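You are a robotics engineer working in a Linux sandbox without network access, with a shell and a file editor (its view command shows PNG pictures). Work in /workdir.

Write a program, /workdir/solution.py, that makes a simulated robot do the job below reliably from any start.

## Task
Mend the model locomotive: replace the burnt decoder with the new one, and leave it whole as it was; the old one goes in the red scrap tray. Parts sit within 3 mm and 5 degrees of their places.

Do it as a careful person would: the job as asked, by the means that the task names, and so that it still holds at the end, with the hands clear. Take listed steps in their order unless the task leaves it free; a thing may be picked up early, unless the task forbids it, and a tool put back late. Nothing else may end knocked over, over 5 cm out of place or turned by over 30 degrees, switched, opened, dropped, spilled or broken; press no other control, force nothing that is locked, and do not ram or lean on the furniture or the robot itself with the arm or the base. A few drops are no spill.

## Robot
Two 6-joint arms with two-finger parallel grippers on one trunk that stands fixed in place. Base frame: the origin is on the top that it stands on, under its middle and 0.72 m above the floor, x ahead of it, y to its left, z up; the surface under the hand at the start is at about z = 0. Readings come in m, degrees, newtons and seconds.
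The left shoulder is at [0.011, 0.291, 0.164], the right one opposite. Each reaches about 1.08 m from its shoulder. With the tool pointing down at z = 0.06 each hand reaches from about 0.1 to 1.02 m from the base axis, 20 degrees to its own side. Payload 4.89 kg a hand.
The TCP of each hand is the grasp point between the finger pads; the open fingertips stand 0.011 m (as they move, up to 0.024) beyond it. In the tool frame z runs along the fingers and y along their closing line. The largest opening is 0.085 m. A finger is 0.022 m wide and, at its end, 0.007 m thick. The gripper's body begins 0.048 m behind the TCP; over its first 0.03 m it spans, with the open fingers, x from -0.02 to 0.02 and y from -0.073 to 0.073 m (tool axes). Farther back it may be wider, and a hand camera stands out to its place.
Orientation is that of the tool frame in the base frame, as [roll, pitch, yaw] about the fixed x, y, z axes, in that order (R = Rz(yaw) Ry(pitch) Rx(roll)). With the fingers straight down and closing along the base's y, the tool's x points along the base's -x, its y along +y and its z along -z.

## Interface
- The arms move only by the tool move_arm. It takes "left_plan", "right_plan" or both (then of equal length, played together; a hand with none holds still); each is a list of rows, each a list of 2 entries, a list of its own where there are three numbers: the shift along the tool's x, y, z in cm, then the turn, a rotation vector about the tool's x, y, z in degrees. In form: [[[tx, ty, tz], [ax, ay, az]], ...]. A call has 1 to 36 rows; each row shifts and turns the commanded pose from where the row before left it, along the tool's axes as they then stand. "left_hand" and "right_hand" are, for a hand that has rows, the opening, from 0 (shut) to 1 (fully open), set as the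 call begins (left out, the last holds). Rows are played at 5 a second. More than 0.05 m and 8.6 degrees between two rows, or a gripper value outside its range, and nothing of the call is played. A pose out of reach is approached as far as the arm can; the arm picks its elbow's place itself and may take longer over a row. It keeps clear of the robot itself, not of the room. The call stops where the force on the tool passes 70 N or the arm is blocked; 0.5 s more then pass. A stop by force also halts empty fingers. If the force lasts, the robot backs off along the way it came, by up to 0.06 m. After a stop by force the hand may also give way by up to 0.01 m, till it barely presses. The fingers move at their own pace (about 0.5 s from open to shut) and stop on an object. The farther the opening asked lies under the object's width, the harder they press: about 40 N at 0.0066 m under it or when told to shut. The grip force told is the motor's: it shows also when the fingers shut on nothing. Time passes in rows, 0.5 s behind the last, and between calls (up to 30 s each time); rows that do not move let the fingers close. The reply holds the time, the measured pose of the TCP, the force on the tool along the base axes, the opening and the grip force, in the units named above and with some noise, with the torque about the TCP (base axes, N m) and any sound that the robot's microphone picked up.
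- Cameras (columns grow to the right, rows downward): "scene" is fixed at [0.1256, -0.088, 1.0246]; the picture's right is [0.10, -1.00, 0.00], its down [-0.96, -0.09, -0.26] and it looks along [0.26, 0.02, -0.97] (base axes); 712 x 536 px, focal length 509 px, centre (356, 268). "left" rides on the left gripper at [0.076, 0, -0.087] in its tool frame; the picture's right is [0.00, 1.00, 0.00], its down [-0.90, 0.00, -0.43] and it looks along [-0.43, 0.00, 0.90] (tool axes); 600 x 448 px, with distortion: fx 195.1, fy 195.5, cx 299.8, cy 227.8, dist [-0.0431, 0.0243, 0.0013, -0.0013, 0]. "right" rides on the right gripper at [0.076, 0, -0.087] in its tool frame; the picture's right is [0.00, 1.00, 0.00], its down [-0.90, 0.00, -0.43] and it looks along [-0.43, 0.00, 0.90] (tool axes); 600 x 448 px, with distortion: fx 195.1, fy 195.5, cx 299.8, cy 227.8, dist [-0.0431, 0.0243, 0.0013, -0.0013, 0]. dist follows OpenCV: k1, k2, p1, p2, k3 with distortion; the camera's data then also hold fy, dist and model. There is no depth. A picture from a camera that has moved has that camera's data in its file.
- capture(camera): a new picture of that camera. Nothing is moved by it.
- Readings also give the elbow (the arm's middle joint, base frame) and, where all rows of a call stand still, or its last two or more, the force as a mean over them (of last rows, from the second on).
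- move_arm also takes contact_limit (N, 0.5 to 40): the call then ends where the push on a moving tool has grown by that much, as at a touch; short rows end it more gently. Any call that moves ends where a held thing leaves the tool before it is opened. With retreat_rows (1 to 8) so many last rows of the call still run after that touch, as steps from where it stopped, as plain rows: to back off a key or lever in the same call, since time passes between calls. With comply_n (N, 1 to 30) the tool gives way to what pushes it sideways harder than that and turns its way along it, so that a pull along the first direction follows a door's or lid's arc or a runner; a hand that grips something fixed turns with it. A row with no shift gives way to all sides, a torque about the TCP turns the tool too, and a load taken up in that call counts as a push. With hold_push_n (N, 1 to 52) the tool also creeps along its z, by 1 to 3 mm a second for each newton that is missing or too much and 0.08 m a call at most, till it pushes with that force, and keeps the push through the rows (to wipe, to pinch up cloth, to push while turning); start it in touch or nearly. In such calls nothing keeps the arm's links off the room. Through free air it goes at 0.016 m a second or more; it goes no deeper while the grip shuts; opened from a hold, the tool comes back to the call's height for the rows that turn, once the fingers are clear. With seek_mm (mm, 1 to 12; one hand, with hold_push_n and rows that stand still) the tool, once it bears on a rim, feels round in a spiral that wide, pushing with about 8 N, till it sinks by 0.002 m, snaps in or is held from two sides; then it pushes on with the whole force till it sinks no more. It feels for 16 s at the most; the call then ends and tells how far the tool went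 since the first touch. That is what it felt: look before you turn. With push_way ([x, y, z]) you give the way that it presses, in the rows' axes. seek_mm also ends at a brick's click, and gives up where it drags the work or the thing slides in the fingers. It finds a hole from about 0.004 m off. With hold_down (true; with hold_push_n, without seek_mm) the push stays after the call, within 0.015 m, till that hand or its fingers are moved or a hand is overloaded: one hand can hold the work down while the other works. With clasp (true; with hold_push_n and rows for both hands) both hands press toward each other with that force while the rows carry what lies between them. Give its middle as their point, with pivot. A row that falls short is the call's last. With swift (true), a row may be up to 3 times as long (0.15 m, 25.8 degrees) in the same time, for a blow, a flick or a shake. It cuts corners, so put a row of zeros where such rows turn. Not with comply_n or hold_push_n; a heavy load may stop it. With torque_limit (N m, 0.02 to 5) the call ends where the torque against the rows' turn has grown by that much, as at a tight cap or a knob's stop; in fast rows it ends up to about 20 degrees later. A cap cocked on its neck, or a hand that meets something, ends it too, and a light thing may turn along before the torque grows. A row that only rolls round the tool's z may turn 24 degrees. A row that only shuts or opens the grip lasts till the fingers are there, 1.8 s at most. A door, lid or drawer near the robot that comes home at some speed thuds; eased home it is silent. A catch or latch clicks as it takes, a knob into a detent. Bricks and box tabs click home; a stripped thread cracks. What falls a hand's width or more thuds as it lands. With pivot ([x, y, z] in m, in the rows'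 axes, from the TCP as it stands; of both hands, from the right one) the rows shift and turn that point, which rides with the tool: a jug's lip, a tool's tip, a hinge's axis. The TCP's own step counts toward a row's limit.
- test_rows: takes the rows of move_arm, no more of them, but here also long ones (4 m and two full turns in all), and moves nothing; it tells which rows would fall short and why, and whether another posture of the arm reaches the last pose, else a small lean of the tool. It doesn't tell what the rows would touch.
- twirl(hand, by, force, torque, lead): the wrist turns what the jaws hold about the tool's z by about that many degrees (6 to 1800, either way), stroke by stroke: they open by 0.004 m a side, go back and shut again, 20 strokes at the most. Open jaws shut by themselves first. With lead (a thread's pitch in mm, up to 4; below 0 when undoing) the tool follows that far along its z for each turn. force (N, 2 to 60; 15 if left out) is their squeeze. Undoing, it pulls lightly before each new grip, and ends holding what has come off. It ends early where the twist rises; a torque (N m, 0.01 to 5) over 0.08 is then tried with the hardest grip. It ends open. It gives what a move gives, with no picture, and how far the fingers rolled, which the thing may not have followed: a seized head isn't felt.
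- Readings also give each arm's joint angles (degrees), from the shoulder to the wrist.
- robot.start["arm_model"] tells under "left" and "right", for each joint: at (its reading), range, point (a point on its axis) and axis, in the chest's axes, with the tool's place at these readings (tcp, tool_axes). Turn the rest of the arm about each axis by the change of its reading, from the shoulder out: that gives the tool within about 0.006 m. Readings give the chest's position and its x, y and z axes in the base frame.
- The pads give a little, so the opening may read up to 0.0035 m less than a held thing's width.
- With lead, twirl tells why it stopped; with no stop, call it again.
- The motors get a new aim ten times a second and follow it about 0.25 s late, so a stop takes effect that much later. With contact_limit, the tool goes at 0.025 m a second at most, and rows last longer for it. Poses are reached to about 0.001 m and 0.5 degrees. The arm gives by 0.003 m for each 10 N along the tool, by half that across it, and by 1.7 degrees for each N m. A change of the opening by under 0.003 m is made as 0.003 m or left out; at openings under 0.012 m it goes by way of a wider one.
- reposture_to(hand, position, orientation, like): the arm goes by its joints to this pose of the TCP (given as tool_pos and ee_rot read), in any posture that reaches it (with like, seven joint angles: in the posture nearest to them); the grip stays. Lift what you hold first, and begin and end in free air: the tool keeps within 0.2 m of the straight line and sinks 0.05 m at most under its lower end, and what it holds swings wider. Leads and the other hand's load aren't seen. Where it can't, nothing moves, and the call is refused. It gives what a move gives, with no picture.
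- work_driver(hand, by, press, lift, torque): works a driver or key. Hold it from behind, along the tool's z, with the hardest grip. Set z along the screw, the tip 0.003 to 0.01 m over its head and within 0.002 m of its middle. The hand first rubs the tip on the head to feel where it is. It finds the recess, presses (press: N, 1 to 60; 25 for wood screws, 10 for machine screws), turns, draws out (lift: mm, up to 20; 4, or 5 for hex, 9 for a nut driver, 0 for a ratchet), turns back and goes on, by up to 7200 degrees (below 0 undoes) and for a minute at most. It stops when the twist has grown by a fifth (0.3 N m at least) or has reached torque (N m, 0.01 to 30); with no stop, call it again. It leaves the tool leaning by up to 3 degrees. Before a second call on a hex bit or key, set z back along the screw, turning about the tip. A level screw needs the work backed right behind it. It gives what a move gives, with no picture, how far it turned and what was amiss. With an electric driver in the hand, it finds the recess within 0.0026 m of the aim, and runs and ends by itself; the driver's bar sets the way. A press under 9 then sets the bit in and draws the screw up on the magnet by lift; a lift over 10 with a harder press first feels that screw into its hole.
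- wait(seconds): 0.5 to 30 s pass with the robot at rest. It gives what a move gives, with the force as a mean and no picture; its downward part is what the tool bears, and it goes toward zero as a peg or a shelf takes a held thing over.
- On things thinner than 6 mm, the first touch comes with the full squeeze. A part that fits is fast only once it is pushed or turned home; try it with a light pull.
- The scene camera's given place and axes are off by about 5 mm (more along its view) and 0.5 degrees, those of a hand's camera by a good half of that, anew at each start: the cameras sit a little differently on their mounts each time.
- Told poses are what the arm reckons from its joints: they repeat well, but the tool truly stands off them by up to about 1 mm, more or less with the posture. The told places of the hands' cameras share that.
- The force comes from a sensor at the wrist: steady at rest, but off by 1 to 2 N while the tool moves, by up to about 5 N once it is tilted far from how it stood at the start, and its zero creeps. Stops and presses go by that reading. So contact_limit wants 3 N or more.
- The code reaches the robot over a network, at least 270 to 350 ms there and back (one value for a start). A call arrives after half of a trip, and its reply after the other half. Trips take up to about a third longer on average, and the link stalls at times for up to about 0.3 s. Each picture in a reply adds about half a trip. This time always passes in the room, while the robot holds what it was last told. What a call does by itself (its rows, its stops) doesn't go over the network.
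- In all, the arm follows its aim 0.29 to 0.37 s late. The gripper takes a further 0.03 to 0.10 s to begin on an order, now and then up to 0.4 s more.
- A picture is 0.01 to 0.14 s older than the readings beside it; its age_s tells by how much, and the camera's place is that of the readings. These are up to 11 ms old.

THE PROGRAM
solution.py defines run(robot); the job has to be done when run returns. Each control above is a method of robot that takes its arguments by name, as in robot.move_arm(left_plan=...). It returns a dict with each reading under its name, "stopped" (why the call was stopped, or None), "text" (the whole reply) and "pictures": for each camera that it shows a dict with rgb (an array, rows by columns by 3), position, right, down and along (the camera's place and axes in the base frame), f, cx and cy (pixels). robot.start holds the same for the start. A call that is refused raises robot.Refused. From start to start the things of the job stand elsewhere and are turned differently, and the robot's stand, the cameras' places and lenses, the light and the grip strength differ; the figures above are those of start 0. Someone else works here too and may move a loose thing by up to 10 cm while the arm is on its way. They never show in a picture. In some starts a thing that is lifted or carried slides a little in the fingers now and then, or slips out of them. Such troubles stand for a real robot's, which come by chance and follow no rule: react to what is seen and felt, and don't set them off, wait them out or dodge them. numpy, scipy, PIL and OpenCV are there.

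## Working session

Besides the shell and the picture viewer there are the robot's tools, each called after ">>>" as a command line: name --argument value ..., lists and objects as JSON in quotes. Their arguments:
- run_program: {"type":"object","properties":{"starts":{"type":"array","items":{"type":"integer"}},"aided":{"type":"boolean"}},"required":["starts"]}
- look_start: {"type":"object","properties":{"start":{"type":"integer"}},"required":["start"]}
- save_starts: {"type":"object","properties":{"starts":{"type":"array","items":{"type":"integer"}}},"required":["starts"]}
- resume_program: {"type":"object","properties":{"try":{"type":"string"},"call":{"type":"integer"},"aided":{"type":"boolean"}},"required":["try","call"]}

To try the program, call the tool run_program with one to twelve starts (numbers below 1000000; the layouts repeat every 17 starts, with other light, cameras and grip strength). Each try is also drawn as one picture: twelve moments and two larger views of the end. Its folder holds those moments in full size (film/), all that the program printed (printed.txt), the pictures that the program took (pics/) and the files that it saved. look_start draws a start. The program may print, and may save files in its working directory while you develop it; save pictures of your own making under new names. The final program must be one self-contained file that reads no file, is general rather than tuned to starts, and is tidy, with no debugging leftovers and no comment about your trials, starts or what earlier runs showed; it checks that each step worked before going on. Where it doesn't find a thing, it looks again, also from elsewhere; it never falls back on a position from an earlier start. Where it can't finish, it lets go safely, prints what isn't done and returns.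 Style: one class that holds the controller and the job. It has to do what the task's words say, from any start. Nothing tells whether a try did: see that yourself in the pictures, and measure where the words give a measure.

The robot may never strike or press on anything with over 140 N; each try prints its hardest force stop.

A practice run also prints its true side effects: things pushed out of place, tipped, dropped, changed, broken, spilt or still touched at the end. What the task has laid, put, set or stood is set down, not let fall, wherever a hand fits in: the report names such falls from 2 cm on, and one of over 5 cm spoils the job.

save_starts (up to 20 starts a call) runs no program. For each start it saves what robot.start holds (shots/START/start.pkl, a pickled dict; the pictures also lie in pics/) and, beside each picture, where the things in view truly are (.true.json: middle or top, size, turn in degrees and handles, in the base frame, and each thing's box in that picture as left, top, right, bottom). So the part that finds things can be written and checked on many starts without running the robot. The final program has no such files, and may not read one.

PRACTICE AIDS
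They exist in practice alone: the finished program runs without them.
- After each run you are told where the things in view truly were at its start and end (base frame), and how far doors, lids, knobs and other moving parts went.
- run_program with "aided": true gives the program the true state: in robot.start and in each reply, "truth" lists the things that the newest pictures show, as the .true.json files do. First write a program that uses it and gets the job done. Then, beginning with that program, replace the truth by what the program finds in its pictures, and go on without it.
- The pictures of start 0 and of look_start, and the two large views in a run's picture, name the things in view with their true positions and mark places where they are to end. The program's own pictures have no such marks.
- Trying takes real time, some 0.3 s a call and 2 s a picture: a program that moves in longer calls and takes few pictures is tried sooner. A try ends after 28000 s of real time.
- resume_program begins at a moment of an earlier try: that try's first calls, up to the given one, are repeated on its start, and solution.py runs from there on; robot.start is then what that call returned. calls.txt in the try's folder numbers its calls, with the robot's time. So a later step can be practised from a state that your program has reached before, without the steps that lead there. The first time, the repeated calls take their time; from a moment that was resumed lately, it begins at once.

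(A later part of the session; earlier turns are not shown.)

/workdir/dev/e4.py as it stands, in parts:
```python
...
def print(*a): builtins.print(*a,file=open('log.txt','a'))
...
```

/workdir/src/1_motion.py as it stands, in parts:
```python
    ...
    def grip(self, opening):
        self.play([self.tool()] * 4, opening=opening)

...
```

>>> run_program --starts '[34,35,36,37,38,39,40,41,42]' --aided true

```text
start 34: the program ran to its end; ended at 333 s after 160 calls; force stops 0; side effects: none; picture: runs/024_start34/film.png
truly, at the start (base frame, m): locomotive chassis middle [0.28, -0.026, 0.056], turned -54.0 degrees; new decoder middle [0.282, -0.28, 0.011], turned 72.0 degrees; engine hood middle [0.294, -0.045, 0.077], turned -54.0 degrees; loco scrap top [0.44, -0.233, 0.004], turned -101.0 degrees; locomotive leaflet middle [0.625, 0.025, 0.133], turned -88.0 degrees; red scrap tray middle [0.44, -0.233, 0.013], turned -101.0 degrees; decoder holder middle [0.312, -0.23, 0.006], turned -94.0 degrees
truly, at the end (base frame, m): locomotive chassis middle [0.279, -0.026, 0.056], turned -54.0 degrees; engine hood middle [0.294, -0.045, 0.077], turned -54.0 degrees; burnt decoder middle [0.441, -0.235, 0.013], turned -67.0 degrees; loco scrap top [0.44, -0.233, 0.004], turned -101.0 degrees; decoder holder middle [0.312, -0.23, 0.006], turned -94.0 degrees; locomotive leaflet middle [0.625, 0.025, 0.133], turned -88.0 degrees; red scrap tray middle [0.44, -0.233, 0.013], turned -101.0 degrees
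The new decoder is in, the hood is back on and the old decoder lies in the scrap tray.

start 35: the program ran to its end; ended at 367 s after 171 calls; force stops 0; side effects: none; picture: runs/024_start35/film.png
truly, at the start (base frame, m): locomotive chassis middle [0.22, -0.087, 0.056], turned -95.0 degrees; new decoder middle [0.313, -0.236, 0.009], turned -165.0 degrees; engine hood middle [0.218, -0.111, 0.077], turned -95.0 degrees; loco scrap top [0.4, -0.258, 0.004], turned -91.0 degrees; locomotive leaflet middle [0.559, -0.114, 0.133], turned -90.0 degrees; red scrap tray middle [0.4, -0.258, 0.013], turned -91.0 degrees
truly, at the end (base frame, m): locomotive chassis middle [0.22, -0.087, 0.056], turned -95.0 degrees; engine hood middle [0.218, -0.111, 0.077], turned -96.0 degrees; burnt decoder middle [0.4, -0.26, 0.013], turned -89.0 degrees; loco scrap top [0.4, -0.258, 0.004], turned -91.0 degrees; locomotive leaflet middle [0.559, -0.114, 0.133], turned -90.0 degrees; red scrap tray middle [0.4, -0.258, 0.013], turned -91.0 degrees; decoder holder middle [0.285, -0.299, 0.006], turned -83.0 degrees
The new decoder is in, the hood is back on and the old decoder lies in the scrap tray.

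start 36: the program ran to its end; ended at 337 s after 159 calls; force stops 0; side effects: none; picture: runs/024_start36/film.png
truly, at the start (base frame, m): locomotive chassis middle [0.227, -0.057, 0.056], turned -91.0 degrees; new decoder middle [0.149, -0.314, 0.015], turned -51.0 degrees; engine hood middle [0.226, -0.081, 0.077], turned -91.0 degrees; loco scrap top [0.279, -0.248, 0.004], turned 4.0 degrees; locomotive leaflet middle [0.468, -0.124, 0.133], turned -88.0 degrees; red scrap tray middle [0.279, -0.248, 0.013], turned 4.0 degrees
truly, at the end (base frame, m): locomotive chassis middle [0.227, -0.057, 0.056], turned -91.0 degrees; engine hood middle [0.226, -0.081, 0.077], turned -91.0 degrees; burnt decoder middle [0.278, -0.248, 0.013], turned -89.0 degrees; loco scrap top [0.279, -0.248, 0.004], turned 4.0 degrees; locomotive leaflet middle [0.468, -0.124, 0.133], turned -88.0 degrees; red scrap tray middle [0.279, -0.248, 0.013], turned 4.0 degrees
The new decoder is in, the hood is back on and the old decoder lies in the scrap tray.

start 37: the program ran to its end; ended at 356 s after 180 calls; force stops 0; side effects: none; picture: runs/024_start37/film.png
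truly, at the start (base frame, m): locomotive chassis middle [0.326, -0.002, 0.056], turned -53.0 degrees; new decoder middle [0.32, -0.261, 0.011], turned 80.0 degrees; engine hood middle [0.341, -0.021, 0.077], turned -53.0 degrees; loco scrap top [0.491, -0.247, 0.004], turned -99.0 degrees; locomotive leaflet middle [0.576, 0.059, 0.133], turned -96.0 degrees; red scrap tray middle [0.491, -0.247, 0.013], turned -99.0 degrees
truly, at the end (base frame, m): locomotive chassis middle [0.325, -0.003, 0.056], turned -53.0 degrees; engine hood middle [0.339, -0.022, 0.077], turned -54.0 degrees; burnt decoder middle [0.49, -0.247, 0.013], turned -67.0 degrees; loco scrap top [0.491, -0.247, 0.004], turned -99.0 degrees; decoder holder middle [0.307, -0.201, 0.006], turned -109.0 degrees; locomotive leaflet middle [0.576, 0.059, 0.133], turned -96.0 degrees
The new decoder is in, the hood is back on and the old decoder lies in the scrap tray.

start 38: the program ran to its end; ended at 285 s after 136 calls; force stops 0; side effects: none; picture: runs/024_start38/film.png
truly, at the start (base frame, m): locomotive chassis middle [0.404, -0.018, 0.056], turned -110.0 degrees; new decoder middle [0.272, -0.214, 0.011], turned 107.0 degrees; engine hood middle [0.396, -0.04, 0.077], turned -110.0 degrees; loco scrap top [0.434, -0.247, 0.004], turned -87.0 degrees; locomotive leaflet middle [0.618, -0.025, 0.133], turned -90.0 degrees; red scrap tray middle [0.434, -0.247, 0.013], turned -87.0 degrees; decoder holder middle [0.311, -0.258, 0.006], turned -77.0 degrees
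truly, at the end (base frame, m): locomotive chassis middle [0.404, -0.018, 0.056], turned -110.0 degrees; engine hood middle [0.396, -0.04, 0.077], turned -110.0 degrees; burnt decoder middle [0.435, -0.248, 0.013], turned -118.0 degrees; loco scrap top [0.434, -0.247, 0.004], turned -87.0 degrees; decoder holder middle [0.311, -0.258, 0.006], turned -77.0 degrees; locomotive leaflet middle [0.618, -0.025, 0.133], turned -90.0 degrees; red scrap tray middle [0.434, -0.247, 0.013], turned -87.0 degrees
The new decoder is in, the hood is back on and the old decoder lies in the scrap tray.

start 39: the program ran to its end; ended at 477 s after 219 calls; force stops 0; side effects: none; picture: runs/024_start39/film.png
truly, at the start (base frame, m): locomotive chassis middle [0.169, 0.039, 0.056], turned -98.0 degrees; new decoder middle [0.114, -0.274, 0.009], turned 64.0 degrees; engine hood middle [0.165, 0.015, 0.077], turned -98.0 degrees; loco scrap top [0.186, -0.288, 0.004], turned -91.0 degrees; locomotive leaflet middle [0.364, -0.127, 0.133], turned -87.0 degrees
truly, at the end (base frame, m): locomotive chassis middle [0.169, 0.039, 0.056], turned -98.0 degrees; engine hood middle [0.165, 0.015, 0.077], turned -98.0 degrees; burnt decoder middle [0.186, -0.289, 0.013], turned -92.0 degrees; loco scrap top [0.186, -0.288, 0.004], turned -91.0 degrees; locomotive leaflet middle [0.364, -0.127, 0.133], turned -87.0 degrees; red scrap tray middle [0.186, -0.288, 0.013], turned -91.0 degrees
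The new decoder is in, the hood is back on and the old decoder lies in the scrap tray.

start 40: the program ran to its end; ended at 279 s after 134 calls; force stops 0; side effects: none; picture: runs/024_start40/film.png
truly, at the start (base frame, m): locomotive chassis middle [0.188, -0.037, 0.056], turned -69.0 degrees; new decoder middle [0.259, -0.283, 0.015], turned -69.0 degrees; engine hood middle [0.197, -0.059, 0.077], turned -69.0 degrees; loco scrap top [0.384, -0.2, 0.004], turned -74.0 degrees; locomotive leaflet middle [0.561, -0.082, 0.133], turned -89.0 degrees; red scrap tray middle [0.384, -0.2, 0.013], turned -74.0 degrees
truly, at the end (base frame, m): locomotive chassis middle [0.188, -0.037, 0.056], turned -69.0 degrees; engine hood middle [0.197, -0.059, 0.077], turned -69.0 degrees; burnt decoder middle [0.385, -0.2, 0.013], turned -72.0 degrees; loco scrap top [0.384, -0.2, 0.004], turned -74.0 degrees; locomotive leaflet middle [0.561, -0.082, 0.133], turned -89.0 degrees; red scrap tray middle [0.384, -0.2, 0.013], turned -74.0 degrees; decoder holder middle [0.259, -0.283, 0.006], turned -69.0 degrees
The new decoder is in, the hood is back on and the old decoder lies in the scrap tray.

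start 41: the program ran to its end; ended at 283 s after 135 calls; force stops 0; side effects: none; picture: runs/024_start41/film.png
truly, at the start (base frame, m): locomotive chassis middle [0.24, 0.024, 0.056], turned -121.0 degrees; new decoder middle [0.23, -0.254, 0.015], turned -72.0 degrees; engine hood middle [0.228, 0.004, 0.077], turned -121.0 degrees; loco scrap top [0.385, -0.342, 0.004], turned -99.0 degrees; red scrap tray middle [0.385, -0.342, 0.013], turned -99.0 degrees; locomotive leaflet middle [0.555, -0.104, 0.133], turned -91.0 degrees; decoder holder middle [0.23, -0.254, 0.006], turned -72.0 degrees
truly, at the end (base frame, m): locomotive chassis middle [0.24, 0.025, 0.056], turned -121.0 degrees; engine hood middle [0.227, 0.004, 0.077], turned -122.0 degrees; burnt decoder middle [0.385, -0.344, 0.013], turned -129.0 degrees; loco scrap top [0.385, -0.342, 0.004], turned -99.0 degrees; locomotive leaflet middle [0.555, -0.104, 0.133], turned -91.0 degrees; decoder holder middle [0.23, -0.254, 0.006], turned -72.0 degrees
The new decoder is in, the hood is back on and the old decoder lies in the scrap tray.

start 42: the program ran to its end; ended at 274 s after 136 calls; force stops 0; side effects: none; picture: runs/024_start42/film.png
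truly, at the start (base frame, m): locomotive chassis middle [0.285, -0.013, 0.056], turned -67.0 degrees; new decoder middle [0.361, -0.189, 0.011], turned 115.0 degrees; engine hood middle [0.295, -0.035, 0.077], turned -67.0 degrees; loco scrap top [0.485, -0.272, 0.004], turned -116.0 degrees; locomotive leaflet middle [0.554, 0.066, 0.133], turned -107.0 degrees; red scrap tray middle [0.485, -0.272, 0.013], turned -116.0 degrees; decoder holder middle [0.362, -0.242, 0.006], turned -80.0 degrees
truly, at the end (base frame, m): locomotive chassis middle [0.285, -0.013, 0.056], turned -67.0 degrees; engine hood middle [0.295, -0.035, 0.077], turned -66.0 degrees; burnt decoder middle [0.487, -0.269, 0.015], turned -115.0 degrees; loco scrap top [0.485, -0.272, 0.004], turned -116.0 degrees; locomotive leaflet middle [0.554, 0.066, 0.133], turned -107.0 degrees; decoder holder middle [0.362, -0.242, 0.006], turned -80.0 degrees
The new decoder is in, the hood is back on and the old decoder lies in the scrap tray.
```

```bash
cd /workdir; cat > dev/sum2.sh <<'E'
#!/bin/bash
# troubles, moves and presses of logged runs, one line each
for r in "$@"; do echo -n "== $r presses: "; grep -h 'hold_push' $r/log.txt | sed -e "s/.*hold_push_n': \([0-9]*\)\(, 'seek\)\?.*/\1\2/" -e "s/, 'seek/s/" | tr '\n' ' '; grep -h 'check_seated .* = ' $r/log.txt | sed -e 's/.*TRUE \[.*\] \([-0-9.]*\) .*(.*/\1/' | tr '\n' ' '; echo
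grep -h '!!\|TRUTH moved\|Traceback\|thud\|DROP\|force on the tool passed\|blocked' $r/log.txt | sed -e 's/^ */   /' -e 's/RuntimeError//' -e 's/grip(.*):/:/' | cut -c1-${W:-140}; done
E
chmod +x dev/sum2.sh; dev/sum2.sh runs/024_*
```

```text
== runs/024_start34 presses: 26 26s -54.0 -54.0 
== runs/024_start35 presses: 26 26s -95.0 -96.0 
   !! pick new decoder : the force on the tool changed by as much as was asked; the commanded pose now lies on the row's line, as far along 
== runs/024_start36 presses: 26 26 -91.0 -91.0 
== runs/024_start37 presses: 26 26 -54.0 -54.0 
   !! pick hood :  the hood did not come free
== runs/024_start38 presses: 26 26 -110.0 -110.0 
== runs/024_start39 presses: 26 26 -98.0 -98.0 
   !! pick hood :  the hood did not come free
   !! settle [120.4, -276.4, 31.7]h152.9t171.1:  the arm fell short of its aim
== runs/024_start40 presses: 26s 26 -68.0 -69.0 
== runs/024_start41 presses: 26s 26 -122.0 -122.0 
== runs/024_start42 presses: 26s 26 -66.0 -66.0 
```

```bash
cd /workdir && grep -h -B5 'did not come free' runs/024_*/log.txt | cut -c1-200; grep -h 'heard: pop' runs/018_*/log.txt runs/019_*/log.txt runs/024_*/log.txt | cut -c1-120 | grep ' 0.04\| 0.039' | head -40;  grep -h -B6 -A12 '!! pick' runs/024_start35/log.txt | cut -c1-330
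```

```text
 best_grip hood = grip([-0.0, 0.0, 9.7]h180.0t180.0 [0. 0. 0.] o0.052 c0.00)  (0.4s)
 35.7 #17 > pick hood grip([-0.0, 0.0, 9.7]h180.0t180.0 [0. 0. 0.] o0.052 c0.00)
  confirm chassis v7 = None [326.1, -1.9, 0.0]h-53.3t0.0 TRUE [0.326, -0.002, 0.056] -53.0 0 (0.1s)
  settle  = None [-0.2   0.47  0.63] [ 0.34 -0.12 -0.1 ] #23 (0.0s)
  56.0 #27 > let_go 
 !! pick hood grip([-0.0, 0.0, 9.7]h180.0t180.0 [0. 0. 0.] o0.052 c0.00): RuntimeError the hood did not come free
--
  confirm chassis v7 = None [168.9, 38.1, 0.0]h-97.6t0.0 TRUE [0.169, 0.039, 0.056] -98.0 0 (0.1s)
  settle  = None [-0.43 -0.21 -0.07] [ 0.17 -0.22  0.13] #24 (0.0s)
      #26 55.7 {'left_hand': 0.0} ['heard: pop'] [0.1653, 0.0139, 0.0807] [0.0, -0.9, 2.6] 0.04
      #27 58.2 {} ['heard: snap'] [0.1651, 0.0135, 0.084] [-0.2, -0.1, -18.4] 0.04
  59.9 #28 > let_go 
 !! pick hood grip([-0.0, 0.0, 9.7]h180.0t180.0 [0. 0. 0.] o0.052 c0.00): RuntimeError the hood did not come free
      #26 56.2 {'left_hand': 0.0} ['heard: pop'] [0.2954, -0.0467, 0.0808] [-2.7, -1.4, 1.7] 0.0401
      #26 58.4 {'left_hand': 0.0} ['heard: pop'] [0.2187, -0.1116, 0.0815] [-2.5, -0.4, 0.4] 0.04
      #26 58.0 {'left_hand': 0.0} ['heard: pop'] [0.2268, -0.0815, 0.0802] [0.2, 0.1, -0.2] 0.04
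      #26 58.3 {'left_hand': 0.0} ['heard: pop'] [0.3406, -0.021, 0.081] [-1.6, -1.3, 0.3] 0.04
      #24 51.3 {'left_hand': 0.0} ['heard: pop'] [0.3954, -0.0407, 0.0808] [-0.4, 1.4, 2.3] 0.04
      #27 60.9 {} ['heard: pop'] [0.1641, 0.016, 0.092] [0.1, -0.6, -0.7] 0.0399
      #26 60.5 {} ['heard: pop'] [0.197, -0.0606, 0.0922] [-0.2, 0.0, -0.6] 0.0399
      #26 53.8 {'left_hand': 0.0} ['heard: pop'] [0.228, 0.0034, 0.0807] [0.1, 0.0, 0.3] 0.04
      #25 59.9 {} ['heard: pop'] [0.2933, -0.0359, 0.092] [-0.3, 0.1, -0.2] 0.04
      #26 61.4 {'left_hand': 0.0} ['heard: pop'] [0.2712, 0.0684, 0.0811] [-0.2, 0.9, 0.2] 0.0401
      #27 61.3 {} ['heard: pop'] [0.2903, -0.0217, 0.0921] [0.3, -0.4, 0.1] 0.04
      #26 55.6 {'left_hand': 0.0} ['heard: pop'] [0.263, -0.0737, 0.0808] [5.0, -1.6, 0.3] 0.04
      #27 58.9 {} ['heard: pop'] [0.192, 0.0252, 0.0929] [-0.4, -0.2, -0.9] 0.04
      #26 56.4 {'left_hand': 0.0} ['heard: pop'] [0.3271, -0.0792, 0.081] [0.5, 0.0, -0.2] 0.04
      #26 57.3 {'left_hand': 0.0} ['heard: pop'] [0.2327, -0.0366, 0.0813] [0.1, 0.2, 0.4] 0.0399
      #26 55.1 {'left_hand': 0.0} ['heard: pop'] [0.26, -0.063, 0.0806] [0.2, 0.3, -0.2] 0.04
      #26 57.7 {'left_hand': 0.0} ['heard: pop'] [0.2068, 0.0105, 0.0803] [0.2, -0.4, 0.2] 0.04
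      #48 105.9 {} ['heard: pop'] [0.2091, 0.0081, 0.0922] [-0.1, 0.1, -0.4] 0.04
      #26 54.6 {'left_hand': 0.0} ['heard: pop'] [0.2938, -0.0454, 0.081] [-0.3, -0.1, 2.1] 0.04
      #23 51.2 {'left_hand': 0.0} ['heard: pop'] [0.2182, -0.112, 0.0807] [1.0, -1.0, 0.5] 0.04
      #26 55.3 {} ['heard: pop'] [0.2249, -0.0804, 0.0892] [0.1, 0.1, -1.2] 0.0401
      #47 97.0 {} ['heard: pop'] [0.3391, -0.0218, 0.1014] [-0.2, 0.1, -0.9] 0.04
      #27 55.6 {} ['heard: pop'] [0.3961, -0.0409, 0.0891] [0.0, 0.8, -0.1] 0.04
      #26 55.7 {'left_hand': 0.0} ['heard: pop'] [0.1653, 0.0139, 0.0807] [0.0, -0.9, 2.6] 0.04
      #47 98.7 {'left_hand': 0.0} ['heard: pop'] [0.166, 0.0144, 0.0939] [-1.1, -0.3, 0.8] 0.04
      #25 58.3 {} ['heard: pop'] [0.1968, -0.06, 0.0901] [1.7, 0.4, -0.6] 0.04
      #25 52.1 {} ['heard: pop'] [0.227, 0.0035, 0.09] [0.7, 0.4, -0.3] 0.04
      #26 52.6 {'left_hand': 0.0} ['heard: pop'] [0.2954, -0.0346, 0.0802] [-0.7, -0.3, 0.1] 0.0399
  recognise new decoder [v20,v21,v22] = True [312.9, -236.5, 11.0]h14.8t0.5 TRUE [0.313, -0.236, 0.009] -165.0 0 (0.8s)
 read_label [v20,v21,v22] = 0.989  (0.2s)
 best_grip new decoder = grip([-0.0, 0.0, 16.0]h180.0t180.0 [0. 0. 0.] o0.023 c3.00)  (0.4s)
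 137.7 #67 > pick new decoder grip([-0.0, 0.0, 16.0]h180.0t180.0 [0. 0. 0.] o0.023 c3.00)
  confirm new decoder v23 = None [312.7, -236.7, 11.0]h-165.4t0.5 TRUE [0.313, -0.236, 0.009] -165.0 0 (0.1s)
      #71 148.1 {'contact_limit': 5} ["stopped in row 10 (left hand): the force on the tool changed by as much as was asked; the commanded pose now lies on the row's line, as far along as the tool got"] [0.3126, -0.2365, 0.0355] [-0.1, 0.3, 0.4] 0.0227
 !! pick new decoder grip([-0.0, 0.0, 16.0]h180.0t180.0 [0. 0. 0.] o0.023 c3.00): RuntimeError the arm was stopped (stopped in row 10 (left hand): the force on the tool changed by as much as was asked; the commanded pose now lies on the row's line, as far along as the tool got)
148.1 #71 > back_off 
150.1 #73 > fit_new_decoder 
 150.1 #73 > examine new decoder 3
  look_at [0.313, -0.237, 0.011] 0.125 new decoder [] = v25 [277.3, -227.7, 52.6]h-15.1t169.8 (0.1s)
  recognise new decoder [v25] = True [308.9, -235.4, 5.3]h-162.5t12.9 TRUE [0.313, -0.236, 0.009] -165.0 0 (0.4s)
  look_at [0.309, -0.235, 0.005] 0.125 new decoder [v25] = v26 [304.1, -257.6, 75.0]h74.8t170.2 (0.1s)
  recognise new decoder [v25,v26] = True [313.2, -236.8, 11.6]h-165.2t0.7 TRUE [0.313, -0.236, 0.009] -165.0 0 (0.6s)
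  look_at [0.313, -0.237, 0.012] 0.125 new decoder [v25,v26] = v27 [312.3, -200.8, 53.0]h-90.1t169.9 (0.1s)
  recognise new decoder [v25,v26,v27] = True [312.9, -236.7, 11.7]h-165.1t0.8 TRUE [0.313, -0.236, 0.009] -165.0 0 (0.9s)
 read_label [v25,v26,v27] = 0.9611  (0.2s)
 best_grip new decoder = None  (0.4s)
 best_grip new decoder list78 = grip([-0.0, -0.0, 15.3]h-90.0t180.0 [ -0.   0. -90.] o0.042 c0.34)  (1.0s)
```

```bash
cd /workdir && sed -n 22,30p runs/024_start37/calls.txt && cat > solution.py <<'E'
import numpy as np
def run(robot):
    def mv(rows, **k):
        r = robot.move_arm(left_plan=rows, **k)
        print(r['time_s'], r['left_tool_pos'], r['left_ee_rot'], r['left_ft_force'], r['left_moment'], r['left_gripper_width'], [l for l in r['text'].split('\n') if 'heard' in l or 'stopped' in l], [(t['name'][:6], t['centre'], t['tilt']) for t in r.get('truth', {}).get('things', []) if 'hood' in t['name'] or 'chassis' in t['name']] if isinstance(r.get('truth'), dict) else '')
    Z0 = [[0, 0, 0], [0, 0, 0]]
    mv([Z0] * 2)
    for k in range(14):
        mv([[[0, 0, -0.1], [0, 0, 0]], Z0, Z0])
E
```

```text
22 48.0 s move_arm
23 49.5 s move_arm
24 49.9 s capture
25 52.0 s move_arm
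26 54.3 s move_arm
27 56.0 s move_arm
28 59.2 s move_arm
29 61.6 s move_arm
30 63.5 s move_arm
```

>>> resume_program --try "024_start37" --call 25 --aided true

```text
start 37: the program ran to its end; ended at 75 s after 15 calls; force stops 0; side effects: loco hood is still touched; picture: runs/025_start37/film.png
truly, at the start (base frame, m): locomotive chassis middle [0.326, -0.002, 0.056], turned -53.0 degrees; new decoder middle [0.32, -0.261, 0.011], turned 80.0 degrees; engine hood middle [0.341, -0.021, 0.077], turned -53.0 degrees; loco scrap top [0.491, -0.247, 0.004], turned -99.0 degrees; locomotive leaflet middle [0.576, 0.059, 0.133], turned -96.0 degrees; red scrap tray middle [0.491, -0.247, 0.013], turned -99.0 degrees
truly, at the end (base frame, m): locomotive chassis middle [0.327, -0.003, 0.062], turned -53.0 degrees; new decoder middle [0.32, -0.261, 0.011], turned 80.0 degrees; engine hood middle [0.34, -0.021, 0.085], turned -53.0 degrees; loco scrap top [0.491, -0.247, 0.004], turned -99.0 degrees; decoder holder middle [0.307, -0.201, 0.006], turned -109.0 degrees; locomotive leaflet middle [0.576, 0.059, 0.133], turned -96.0 degrees; red scrap tray middle [0.491, -0.247, 0.013], turned -99.0 degrees
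53.3 [0.3406, -0.0206, 0.0813] [179.7, -0.3, 126.7] [-1.1, 0.6, 3.2] [0.05, -0.09, 0.01] 0.04 [] 
54.9 [0.3406, -0.0206, 0.0813] [179.7, -0.3, 126.7] [-0.6, -0.6, 0.1] [0.09, -0.09, 0.02] 0.04 [] 
56.4 [0.3406, -0.0206, 0.0813] [179.7, -0.3, 126.7] [-0.8, -0.2, -3.1] [0.0, -0.14, 0.04] 0.04 [] 
58.0 [0.3406, -0.0206, 0.0813] [179.8, -0.3, 126.7] [-0.3, -0.3, -6.0] [0.01, -0.06, 0.02] 0.04 [] 
59.5 [0.3406, -0.0206, 0.0813] [179.8, -0.3, 126.7] [-0.3, -0.5, -9.7] [-0.02, -0.11, 0.03] 0.04 [] 
61.0 [0.3406, -0.0206, 0.0814] [179.8, -0.3, 126.7] [-0.1, -0.5, -12.8] [-0.03, -0.1, 0.04] 0.04 [] 
62.6 [0.3405, -0.0205, 0.0818] [179.8, -0.2, 126.7] [-1.1, 0.2, -14.6] [-0.05, -0.17, 0.03] 0.04 [] 
64.1 [0.3403, -0.0206, 0.0829] [179.8, 0.2, 126.7] [-0.7, 0.4, -16.9] [-0.32, -0.24, 0.03] 0.04 [] 
65.7 [0.3404, -0.0207, 0.0834] [179.8, 0.1, 126.6] [0.4, 0.1, -18.1] [-0.52, -0.3, 0.0] 0.04 [] 
67.2 [0.3405, -0.0209, 0.0849] [179.8, 0.3, 126.6] [0.2, -0.2, -18.5] [-0.5, -0.36, -0.01] 0.04 [] 
68.7 [0.3406, -0.021, 0.0861] [179.8, 0.3, 126.6] [0.4, 0.2, -17.2] [-0.36, -0.2, -0.01] 0.04 [] 
70.3 [0.3407, -0.0211, 0.0864] [179.9, 0.2, 126.6] [0.6, -1.2, -15.1] [-0.12, -0.09, 0.0] 0.04 [] 
71.8 [0.3405, -0.0209, 0.0879] [179.9, 0.4, 126.6] [-1.1, 0.0, -15.8] [-0.09, 0.0, -0.03] 0.04 [] 
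73.4 [0.3405, -0.021, 0.0886] [179.9, 0.3, 126.6] [-0.9, 0.4, -16.6] [-0.19, -0.08, -0.03] 0.04 [] 
74.9 [0.3406, -0.0212, 0.0896] [179.9, 0.4, 126.6] [-0.6, 0.5, -18.4] [-0.51, -0.37, -0.01] 0.04 []
```

```bash
cd /workdir && cat src/3_job.py
```

```text
    # Choosing grips and places

    @staticmethod
    def grips(name, pose):
        """Ways to hold a part that lies so: the tool's pose in the part's frame, the width held, and a cost."""
        def pinched(points, slack=0):
            from_pad = np.abs(points[:, ::2] - [aside, depth - 0.018])
            return points[np.all(from_pad < np.add([0.011, 0.018], slack), 1)]

        clouds = [np.array(list(product(*np.linspace(low, high, 9).T))) for low, high in MODELS[name].boxes[:2]]
        deepest, least_share = (13 * MM, 0.06) if name == "hood" else (8.5 * MM, 0.2)
        closings = [(Z * 0, 0), (Z * 180, 0), (Z * 90, 0.3), (-Z * 90, 0.3), (X * 90, 1), (-X * 90, 1)]
        for (turn, drawback), lean in product(closings, range(-180, 180, 10)):
            axes = turned(turn) @ pointing_down(0, lean)
            slant = 180 - tilt(pose[:3, :3] @ axes)
            if slant > 62 or abs(pose[2, :3] @ axes[:, 1]) > 0.6:
                continue
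            body, stub = (cloud @ axes for cloud in clouds)
            half = body.max(0)
            for shift, depth in product((0, 0.5, -0.5, 1, -1), np.arange(deepest, -half[2], -deepest / 4)):
                aside = shift * half[0]
                held = pinched(body)
                surely, perhaps = (np.r_[body[:, 1], pinched(stub, slack)[:, 1]] for slack in (-3 * MM, 5 * MM))
                width = np.ptp(surely)
                at_pads, at_knuckles = (depth - body[np.abs(body[:, 0] - aside) < half_width, 2].min()
                                        for half_width in (0.011, 0.02))
                is_firm = len(held) > least_share * len(body) and at_pads > 7 * MM
                if is_firm and at_knuckles < 0.042 and np.ptp(perhaps) - MM < width < 0.045:
                    place = axes @ [aside, surely.min() + width / 2, depth - reach_of_tips(width)]
                    cost = drawback + (deepest - depth) / deepest + 2 * abs(shift) + (slant / 40) ** 2
                    yield SimpleNamespace(pose=frame(place, axes), width=width, cost=cost)

    @staticmethod
    def is_seating_grip(grip_pose):
        """Whether a part is held well, straight from above, with the camera on the side of the cab."""
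        ahead, _, above = grip_pose[:3, 3]
        return apart(grip_pose, frame(axes=pointing_down(0)))[1] < 9 and abs(ahead) < 4.5 * MM and above < 0.027

    @staticmethod
    def next_grip(pose, error):
        """Roughly the tool's pose to take a part up again: for seating if it is upright, else leaning to right it."""
        x, y = pose[:2, 2 if tilt(pose) > 1 else 0]
        return frame(pose[:3, 3] + Z * 0.02, pointing_down(np.degrees(np.arctan2(y, x)) + error, tilt(pose) / 2))

    def places_on_mat(self, name, near):
        """Poses, with their costs, for a part on free mat near a point: upright, or else as a step toward that."""
        room = np.linalg.norm(MODELS[name].boxes[0, 1]) + (0.03 if name == "hood" else 0.05)
        grid = np.array(list(product(np.arange(0.14, 0.55, 0.02), np.arange(-0.3, 0.27, 0.02))))
        spheres = np.array([[[x, y, 0.01, room], [x, y, 0.2, 0.13]] for x, y in grid])
        spare = [[*pose[:3, 3], 0.06] for other, pose in self.poses.items() if "decoder" in other and other != name]
        grid = grid[gap(spheres, self.solids([name]), np.vstack([self.idle_arm, *spare])) > 0]
        posts = np.array([self.column("left")[0, :2], self.column("right")[0, :2], (0, 0)])
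        cramp = np.maximum([0.38, 0.25, 0.27] - cdist(grid, posts), 0).sum(1)
        spots = []
        for spot in grid[np.argsort(np.linalg.norm(grid - near[:2], axis=1) + 3 * cramp)]:
            if len(spots) < 5 and all(np.linalg.norm(spot - other) > 0.06 for other in spots):
                spots.append(spot)
        now = tilt(self.tool() @ self.in_hand if self.held == name else self.pose_of(name))
        axis, rolls = (Y, (0, 90, -90)) if name == "hood" else (X, (0, 43, -43, 90, -90, 110, -110))
        rests = [(resting(name, frame(axes=turned(axis * roll))), abs(roll) / 10)
                 for roll in rolls if abs(roll) < now + 12]
        places = [(frame((*spot, 0), turned(Z * yaw)) @ rest, cost + rank / 2)
                  for (rank, spot), yaw, (rest, cost) in product(enumerate(spots), range(0, 360, 20), rests)]
        retakes = np.reshape([self.next_grip(pose, error) for pose, _ in places for error in (-14, 0, 14)], (-1, 4, 4))
        is_handy = self.fits(retakes, self.hand_spheres(0.052), 0.005, self.solids([name])).reshape(-1, 3).all(1)
        return [(pose, cost + 4 * (not handy))
                for (pose, cost), handy in zip(places, is_handy) if handy or tilt(pose) > 1]

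    def places_in_tray(self):
        """Poses, with their costs, for the old decoder on the tray's floor."""
        tray = self.poses["tray"]
        return [(resting("old decoder", tray @ frame(X * shift, turned(Z * yaw) @ turned(axis * roll)), 4 * MM),
                 abs(shift) * 40 + abs(roll) / 30)
                for shift, yaw, (axis, roll) in product((0, 0.02, -0.02), range(0, 360, 30),
                                                        [(Y, 0), (Y, 15), (Y, 30), (X, 90), (X, -90), (X, 180)])]

    def rank_places(self, name, grip_pose, width, places, start):
        """Those places (pose, cost) where the hand can let go of a part held so, the handiest from a start first."""
        if not places:
            return []
        hand, solids = np.vstack([self.hand_spheres(width + 0.012), self.hand_spheres(width)]), self.solids([name])
        poses, costs = map(np.array, zip(*places))
        tools = poses @ grip_pose
        yaws = self.left_arm(np.array([start, *tools]))[2]
        slants = np.degrees(np.arccos(-tools[:, 2, 2].clip(-1, 1)))
        costs = costs + (slants / 40) ** 2 + np.abs(yaws[1:] - yaws[0]) / 120
        kept = np.flatnonzero((slants < 66.5) & (np.abs(tools[:, 2, 1]) < 0.3) & (lowest(moved(tools, hand)) > MM / 2))
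        for up in (0, HOVER):
            kept = kept[self.fits(raised(tools[kept], up), hand, 1.5 * MM, solids)] if len(kept) else kept
        return [(poses[index], costs[index]) for index in kept[np.argsort(costs[kept])]]

    def nearness_to_failures(self, tool):
        """How many failed grips a tool's pose repeats; one that it only resembles counts for less."""
        return sum(max(0, 1 - np.dot(apart(tool, other), (1 / 0.04, 1 / 45))) for other in self.failed_grips)

    def best_grip(self, name, places=None):
        """The handiest grip that can take a part where it lies and bring it to one of the places, or onto its seat."""
        pose, others, options = self.pose_of(name), self.solids([name]), []
        for grip in sorted(self.grips(name, pose), key=lambda grip: grip.cost):
            if len(options) > 12 and grip.cost > sorted(option.cost for option in options)[12]:
                break
            if places is None and not self.is_seating_grip(grip.pose):
                continue
            tools = np.array([raised(pose @ grip.pose, up) for up in (0, 0.012, HOVER)])
            for squeeze, play, margin in ((0, 0.012, 2.5 * MM), (1, 0.008, 1.5 * MM), (3, 0.005, 0.5 * MM)):
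                opened = self.hand_spheres(grip.width + play)
                if (self.hand_room(tools[0], opened, [(pose, MODELS[name].boxes)]) > 0
                        and self.fits(tools, np.vstack([opened, self.hand_spheres(grip.width)]), margin, others).all()):
                    onward = [(None, 0)]
                    if places is not None:
                        onward = self.rank_places(name, grip.pose, grip.width, places, tools[0])
                    if onward:
                        grip.opening = grip.width + play
                        grip.cost += squeeze + onward[0][1] + 4 * self.nearness_to_failures(tools[0])
                        options.append(grip)
                    break
        options.sort(key=lambda grip: grip.cost)
        return next((grip for grip in options[:30] if self.can_reach(pose @ grip.pose, grip.opening)), None)

    # Handling parts

    def push_clear(self, name):
        """Pushes a part toward free mat with the shut fingertips, if there is a way to."""
        pose, hand, others = self.poses[name], self.hand_spheres(0), self.solids([name])
        points, strokes = moved(pose, filled(MODELS[name])), []
        for yaw, length in product(range(0, 360, 10), (0.06, 0.12)):
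            way = turned(Z * yaw) @ X
            shifts = np.array([frame(way * distance) for distance in np.linspace(0, length, 7)])
            rooms = gap(moved(shifts, points), others, self.idle_arm)
            if rooms.min() < min(rooms[0], 0) - 4 * MM:
                continue
            tips = pose[:3, 3] + way * (np.min((points[:, :3] - pose[:3, 3]) @ way) - 0.02) - Z * 2 * MM
            for swing, lean in product(range(0, 360, 45), (0, 15, -15, 30)):
                start = frame(tips, pointing_down(yaw + swing, lean)) @ frame(-Z * reach_of_tips(0))
                if (self.fits(np.array([start, raised(start, HOVER)]), hand, 0, self.solids()).all()
                        and self.fits(shifts @ start, hand, 0, others).all()):
                    remoteness = np.linalg.norm(pose[:3, 3] + way * length - (0.3, -0.05, 0))
                    strokes.append((0.1 * remoteness - rooms[-1] + abs(lean) / 3000, start, shifts[-1]))
        for _, start, shift in sorted(strokes, key=lambda stroke: stroke[0])[:20]:
            if self.can_reach(start, MM):
                self.grip(0)
                self.travel(raised(start, HOVER))
                self.slide(start, 5 * MM, contact_limit=5)
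                self.play(between(start, shift @ start, 5 * MM), contact_limit=5)
                self.play([frame(-0.1 * shift[:3, 3]) @ self.tool()])
                self.poses[name] = frame(self.tool()[:3, 3] - start[:3, 3]) @ pose
                return

    def pick(self, name, grip):
        """Takes a part and lifts it clear, making sure that it is between the fingers and comes free."""
        if grip is None:
            if name in self.poses:
                self.push_clear(name)
            raise RuntimeError(f"the fingers find no room round the {name}")
        landmark = "chassis" if name in self.fitted else name
        self.failed_grips.append(self.pose_of(name) @ grip.pose)
        self.grip(grip.opening)
        self.travel(raised(self.pose_of(name) @ grip.pose, HOVER))
        self.confirm(landmark, self.glance(landmark))
        target = self.pose_of(name) @ grip.pose
        over = raised(target, HOVER - 5 * MM)
        self.go(between(self.tool(), over, 4 * MM) + between(over, target, 4 * MM), contact_limit=5)
        self.settle(target)
        if self.likeness(landmark, self.poses[landmark], self.snapshot()) < -0.35:
            raise RuntimeError(f"the {landmark} was no longer where it had been")
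        start, weight = self.tool(), self.state["left_ft_force"][2]
        self.grip(0)
        if abs(self.width() - grip.width) > 4 * MM:
            self.grip(grip.opening)
            raise RuntimeError(f"the fingers did not shut on the {name}")
        self.held, self.held_width, self.in_hand = name, self.width(), inverse(start) @ self.pose_of(name)
        self.fitted = [part for part in self.fitted if part != name]
        self.poses.pop(name, None)
        self.slide(raised(start, 9 * MM), 2 * MM)
        if weight - self.state["left_ft_force"][2] > 10:
            self.slide(start, 2 * MM)
            self.let_go()
            raise RuntimeError(f"the {name} did not come free")
        self.failed_grips.clear()
        self.slide(raised(start, HOVER), 0.008)

    def let_go(self):
        """Opens the fingers and lifts them off the part."""
        name, self.held = self.held, None
        self.poses[name] = self.released[name] = self.tool() @ self.in_hand
        self.grip(self.held_width + 0.012)
        self.slide(raised(self.tool(), HOVER), 0.008)

    def set_down(self, places, into=None):
        """Sets the held part down at one of the places, and lets go once it is felt to rest."""
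        name = self.held
        self.check_load(self.glance(name))
        ranked = self.rank_places(name, inverse(self.in_hand), self.held_width, places, self.tool())
        place = next((pose for pose, _ in ranked[:30] if self.can_reach(pose @ inverse(self.in_hand))), None)
        if place is None:
            raise RuntimeError(f"there is no room to set the {name} down")
        self.travel(raised(place @ inverse(self.in_hand), HOVER))
        view = self.glance(into)
        if into:
            self.confirm(into, view)
        is_measured = self.check_load(view)
        if self.feel_down(place @ inverse(self.in_hand), 0.04) > 7 * MM and is_measured:
            raise RuntimeError(f"something is in the way of the {name}")
        self.let_go()

    def fetch_upright(self, name):
        """Takes a loose part in the seating grip, setting it upright on the mat first where that is needed."""
        for _ in range(6):
            if not self.held:
                views = self.examine(name, 3)
                is_known = name == "hood" or self.read_label(views) > 0.2 or tilt(self.poses[name]) < 10
                self.pick(name, is_known and self.best_grip(name)
                          or self.best_grip(name, self.places_on_mat(name, self.poses[name][:3, 3])))
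            if self.is_seating_grip(inverse(self.in_hand)):
                return
            self.put_load_aside()
        raise RuntimeError(f"the {name} could not be taken the right way up")

    def press_home(self, name, clear, ahead):
        """Brings the held part over its seat, lowers it by touch and presses till its catch snaps.

        It is measured at the height clear over the seat, and comes down from there so far ahead of the cab.
        """
        def aim(height, forward=0):
            return self.seat(name) @ frame((forward, 0, height)) @ inverse(self.in_hand)

        self.check_load(self.glance(name))
        self.travel(aim(clear, ahead))
        for _ in range(3):
            view = self.glance("chassis")
            self.check_load(view)
            if not self.is_seating_grip(inverse(self.in_hand)):
                raise RuntimeError(f"the {name} has slid too far in the fingers")
            self.confirm("chassis", view)
            self.settle(aim(clear, ahead))
            self.slide(aim(0.012, ahead), 4 * MM, contact_limit=5)
            self.check_load(self.snapshot())
            self.settle(aim(0.01))
            self.latched = False
            on_rim = self.feel_down(aim(0), 4 * MM) > 3.5 * MM
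            for force in (26, 36):
                if not self.latched:
                    self.play([self.tool()] * 8, hold_push_n=force, **(dict(seek_mm=3) if on_rim else {}))
            if self.latched:
                self.let_go()
                return
            self.slide(raised(self.tool(), 0.016), 3 * MM)
            self.slide(aim(clear, ahead), 0.008)
        self.put_load_aside()
        raise RuntimeError(f"the {name} did not snap home")

    def check_seated(self, name):
        """Makes sure by pictures from two sides that a part sits true on its seat."""
        views = self.examine(name, 2)
        fitted = self.fit(name, self.seat(name), views, LOOSE)[0]
        distance, angle = apart(fitted, self.seat(name))
        is_there = min(self.likeness(name, fitted, view) for view in views) > 0.4
        if not (self.latched and is_there and distance < 2.8 * MM and angle < 5):
            raise RuntimeError(f"the {name} does not sit true")
        self.fitted.append(name)
        del self.poses[name]

    def is_scrapped(self):
        """Looks whether the old decoder lies in the tray."""
        if not self.recognise("tray", self.examine("old decoder", 2)):
            self.examine("tray", 1)
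        x, y, z = np.abs(carried(inverse(self.poses["tray"]), self.poses["old decoder"][:3, 3]))
        return x < 0.057 and y < 0.042 and z < 0.024

    # The job

    def prepare(self):
        if self.below_lookout() > 5 * MM:
            self.slide(raised(self.tool(), self.below_lookout()), 0.035)
        self.survey()
        self.calibrate()
        self.search("new decoder")

    def take_hood_off(self):
        if "hood" in self.fitted:
            self.examine("chassis", 1)
            self.pick("hood", self.best_grip("hood"))
        self.fetch_upright("hood")
        away = self.poses["chassis"][:3, 3] - self.poses["new decoder"][:3, 3]
        self.set_down(self.places_on_mat("hood", self.tool()[:3, 3] + 0.1 * away / np.linalg.norm(away)))
        self.examine("hood", 1)

    def scrap_old_decoder(self):
        name = "old decoder"
        if not self.held:
            if name not in self.fitted and self.is_scrapped():
                return
            self.examine(*(("chassis", 1) if name in self.fitted else (name, 3)))
            self.pick(name, self.best_grip(name) or self.best_grip(name, self.places_in_tray())
                      or self.best_grip(name, self.places_on_mat(name, self.poses[name][:3, 3])))
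        self.examine("tray", 1)
        self.set_down(self.places_in_tray(), "tray")
        if not self.is_scrapped():
            raise RuntimeError("the old decoder is not in the tray")

    def fit_new_decoder(self):
        self.fetch_upright("new decoder")
        self.press_home("new decoder", 0.02, 0)
        self.check_seated("new decoder")

    def put_hood_on(self):
        self.fetch_upright("hood")
        self.press_home("hood", 0.075, 1.5 * MM)
        self.check_seated("hood")

    def back_off(self):
        """Lifts the hand, opens it if it has shut on nothing, and looks what has become of the things."""
        self.play(between(self.tool(), raised(self.tool(), np.clip(self.below_lookout(), 0, HOVER)), 0.008))
        if not self.held and self.width() < 0.02:
            self.grip(0.03)
        self.glance()

    def put_load_aside(self):
        if self.held:
            self.set_down(self.places_on_mat(self.held, self.tool()[:3, 3]))

    def attempt(self, step):
        """Does a step, starting it afresh from what is seen after each trouble. Returns the last trouble, or None."""
        trouble = None
        for count in range(9):
            try:
                if trouble:
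                    self.back_off()
                if count % 3 == 2:
                    self.put_load_aside()
                step()
                return None
            except Exception as error:
                trouble = error
        return trouble

    def withdraw(self):
        self.put_load_aside()
        self.travel(LOOKOUT)

    def run(self):
        steps = {"finding the things": self.prepare, "taking the hood off": self.take_hood_off,
                 "scrapping the old decoder": self.scrap_old_decoder, "fitting the new decoder": self.fit_new_decoder,
                 "putting the hood back": self.put_hood_on, "checking the scrap tray": self.scrap_old_decoder}
        self.park_idle_arm()
        for index, step in enumerate(steps.values()):
            if trouble := self.attempt(step):
                print(f"Stopped, as {trouble}. Not done: {', '.join(list(steps)[index:])}.")
                break
        else:
            print("The new decoder is in, the hood is back on and the old decoder lies in the scrap tray.")
        self.attempt(self.withdraw)


def run(robot):
    Mender(robot).run()
```

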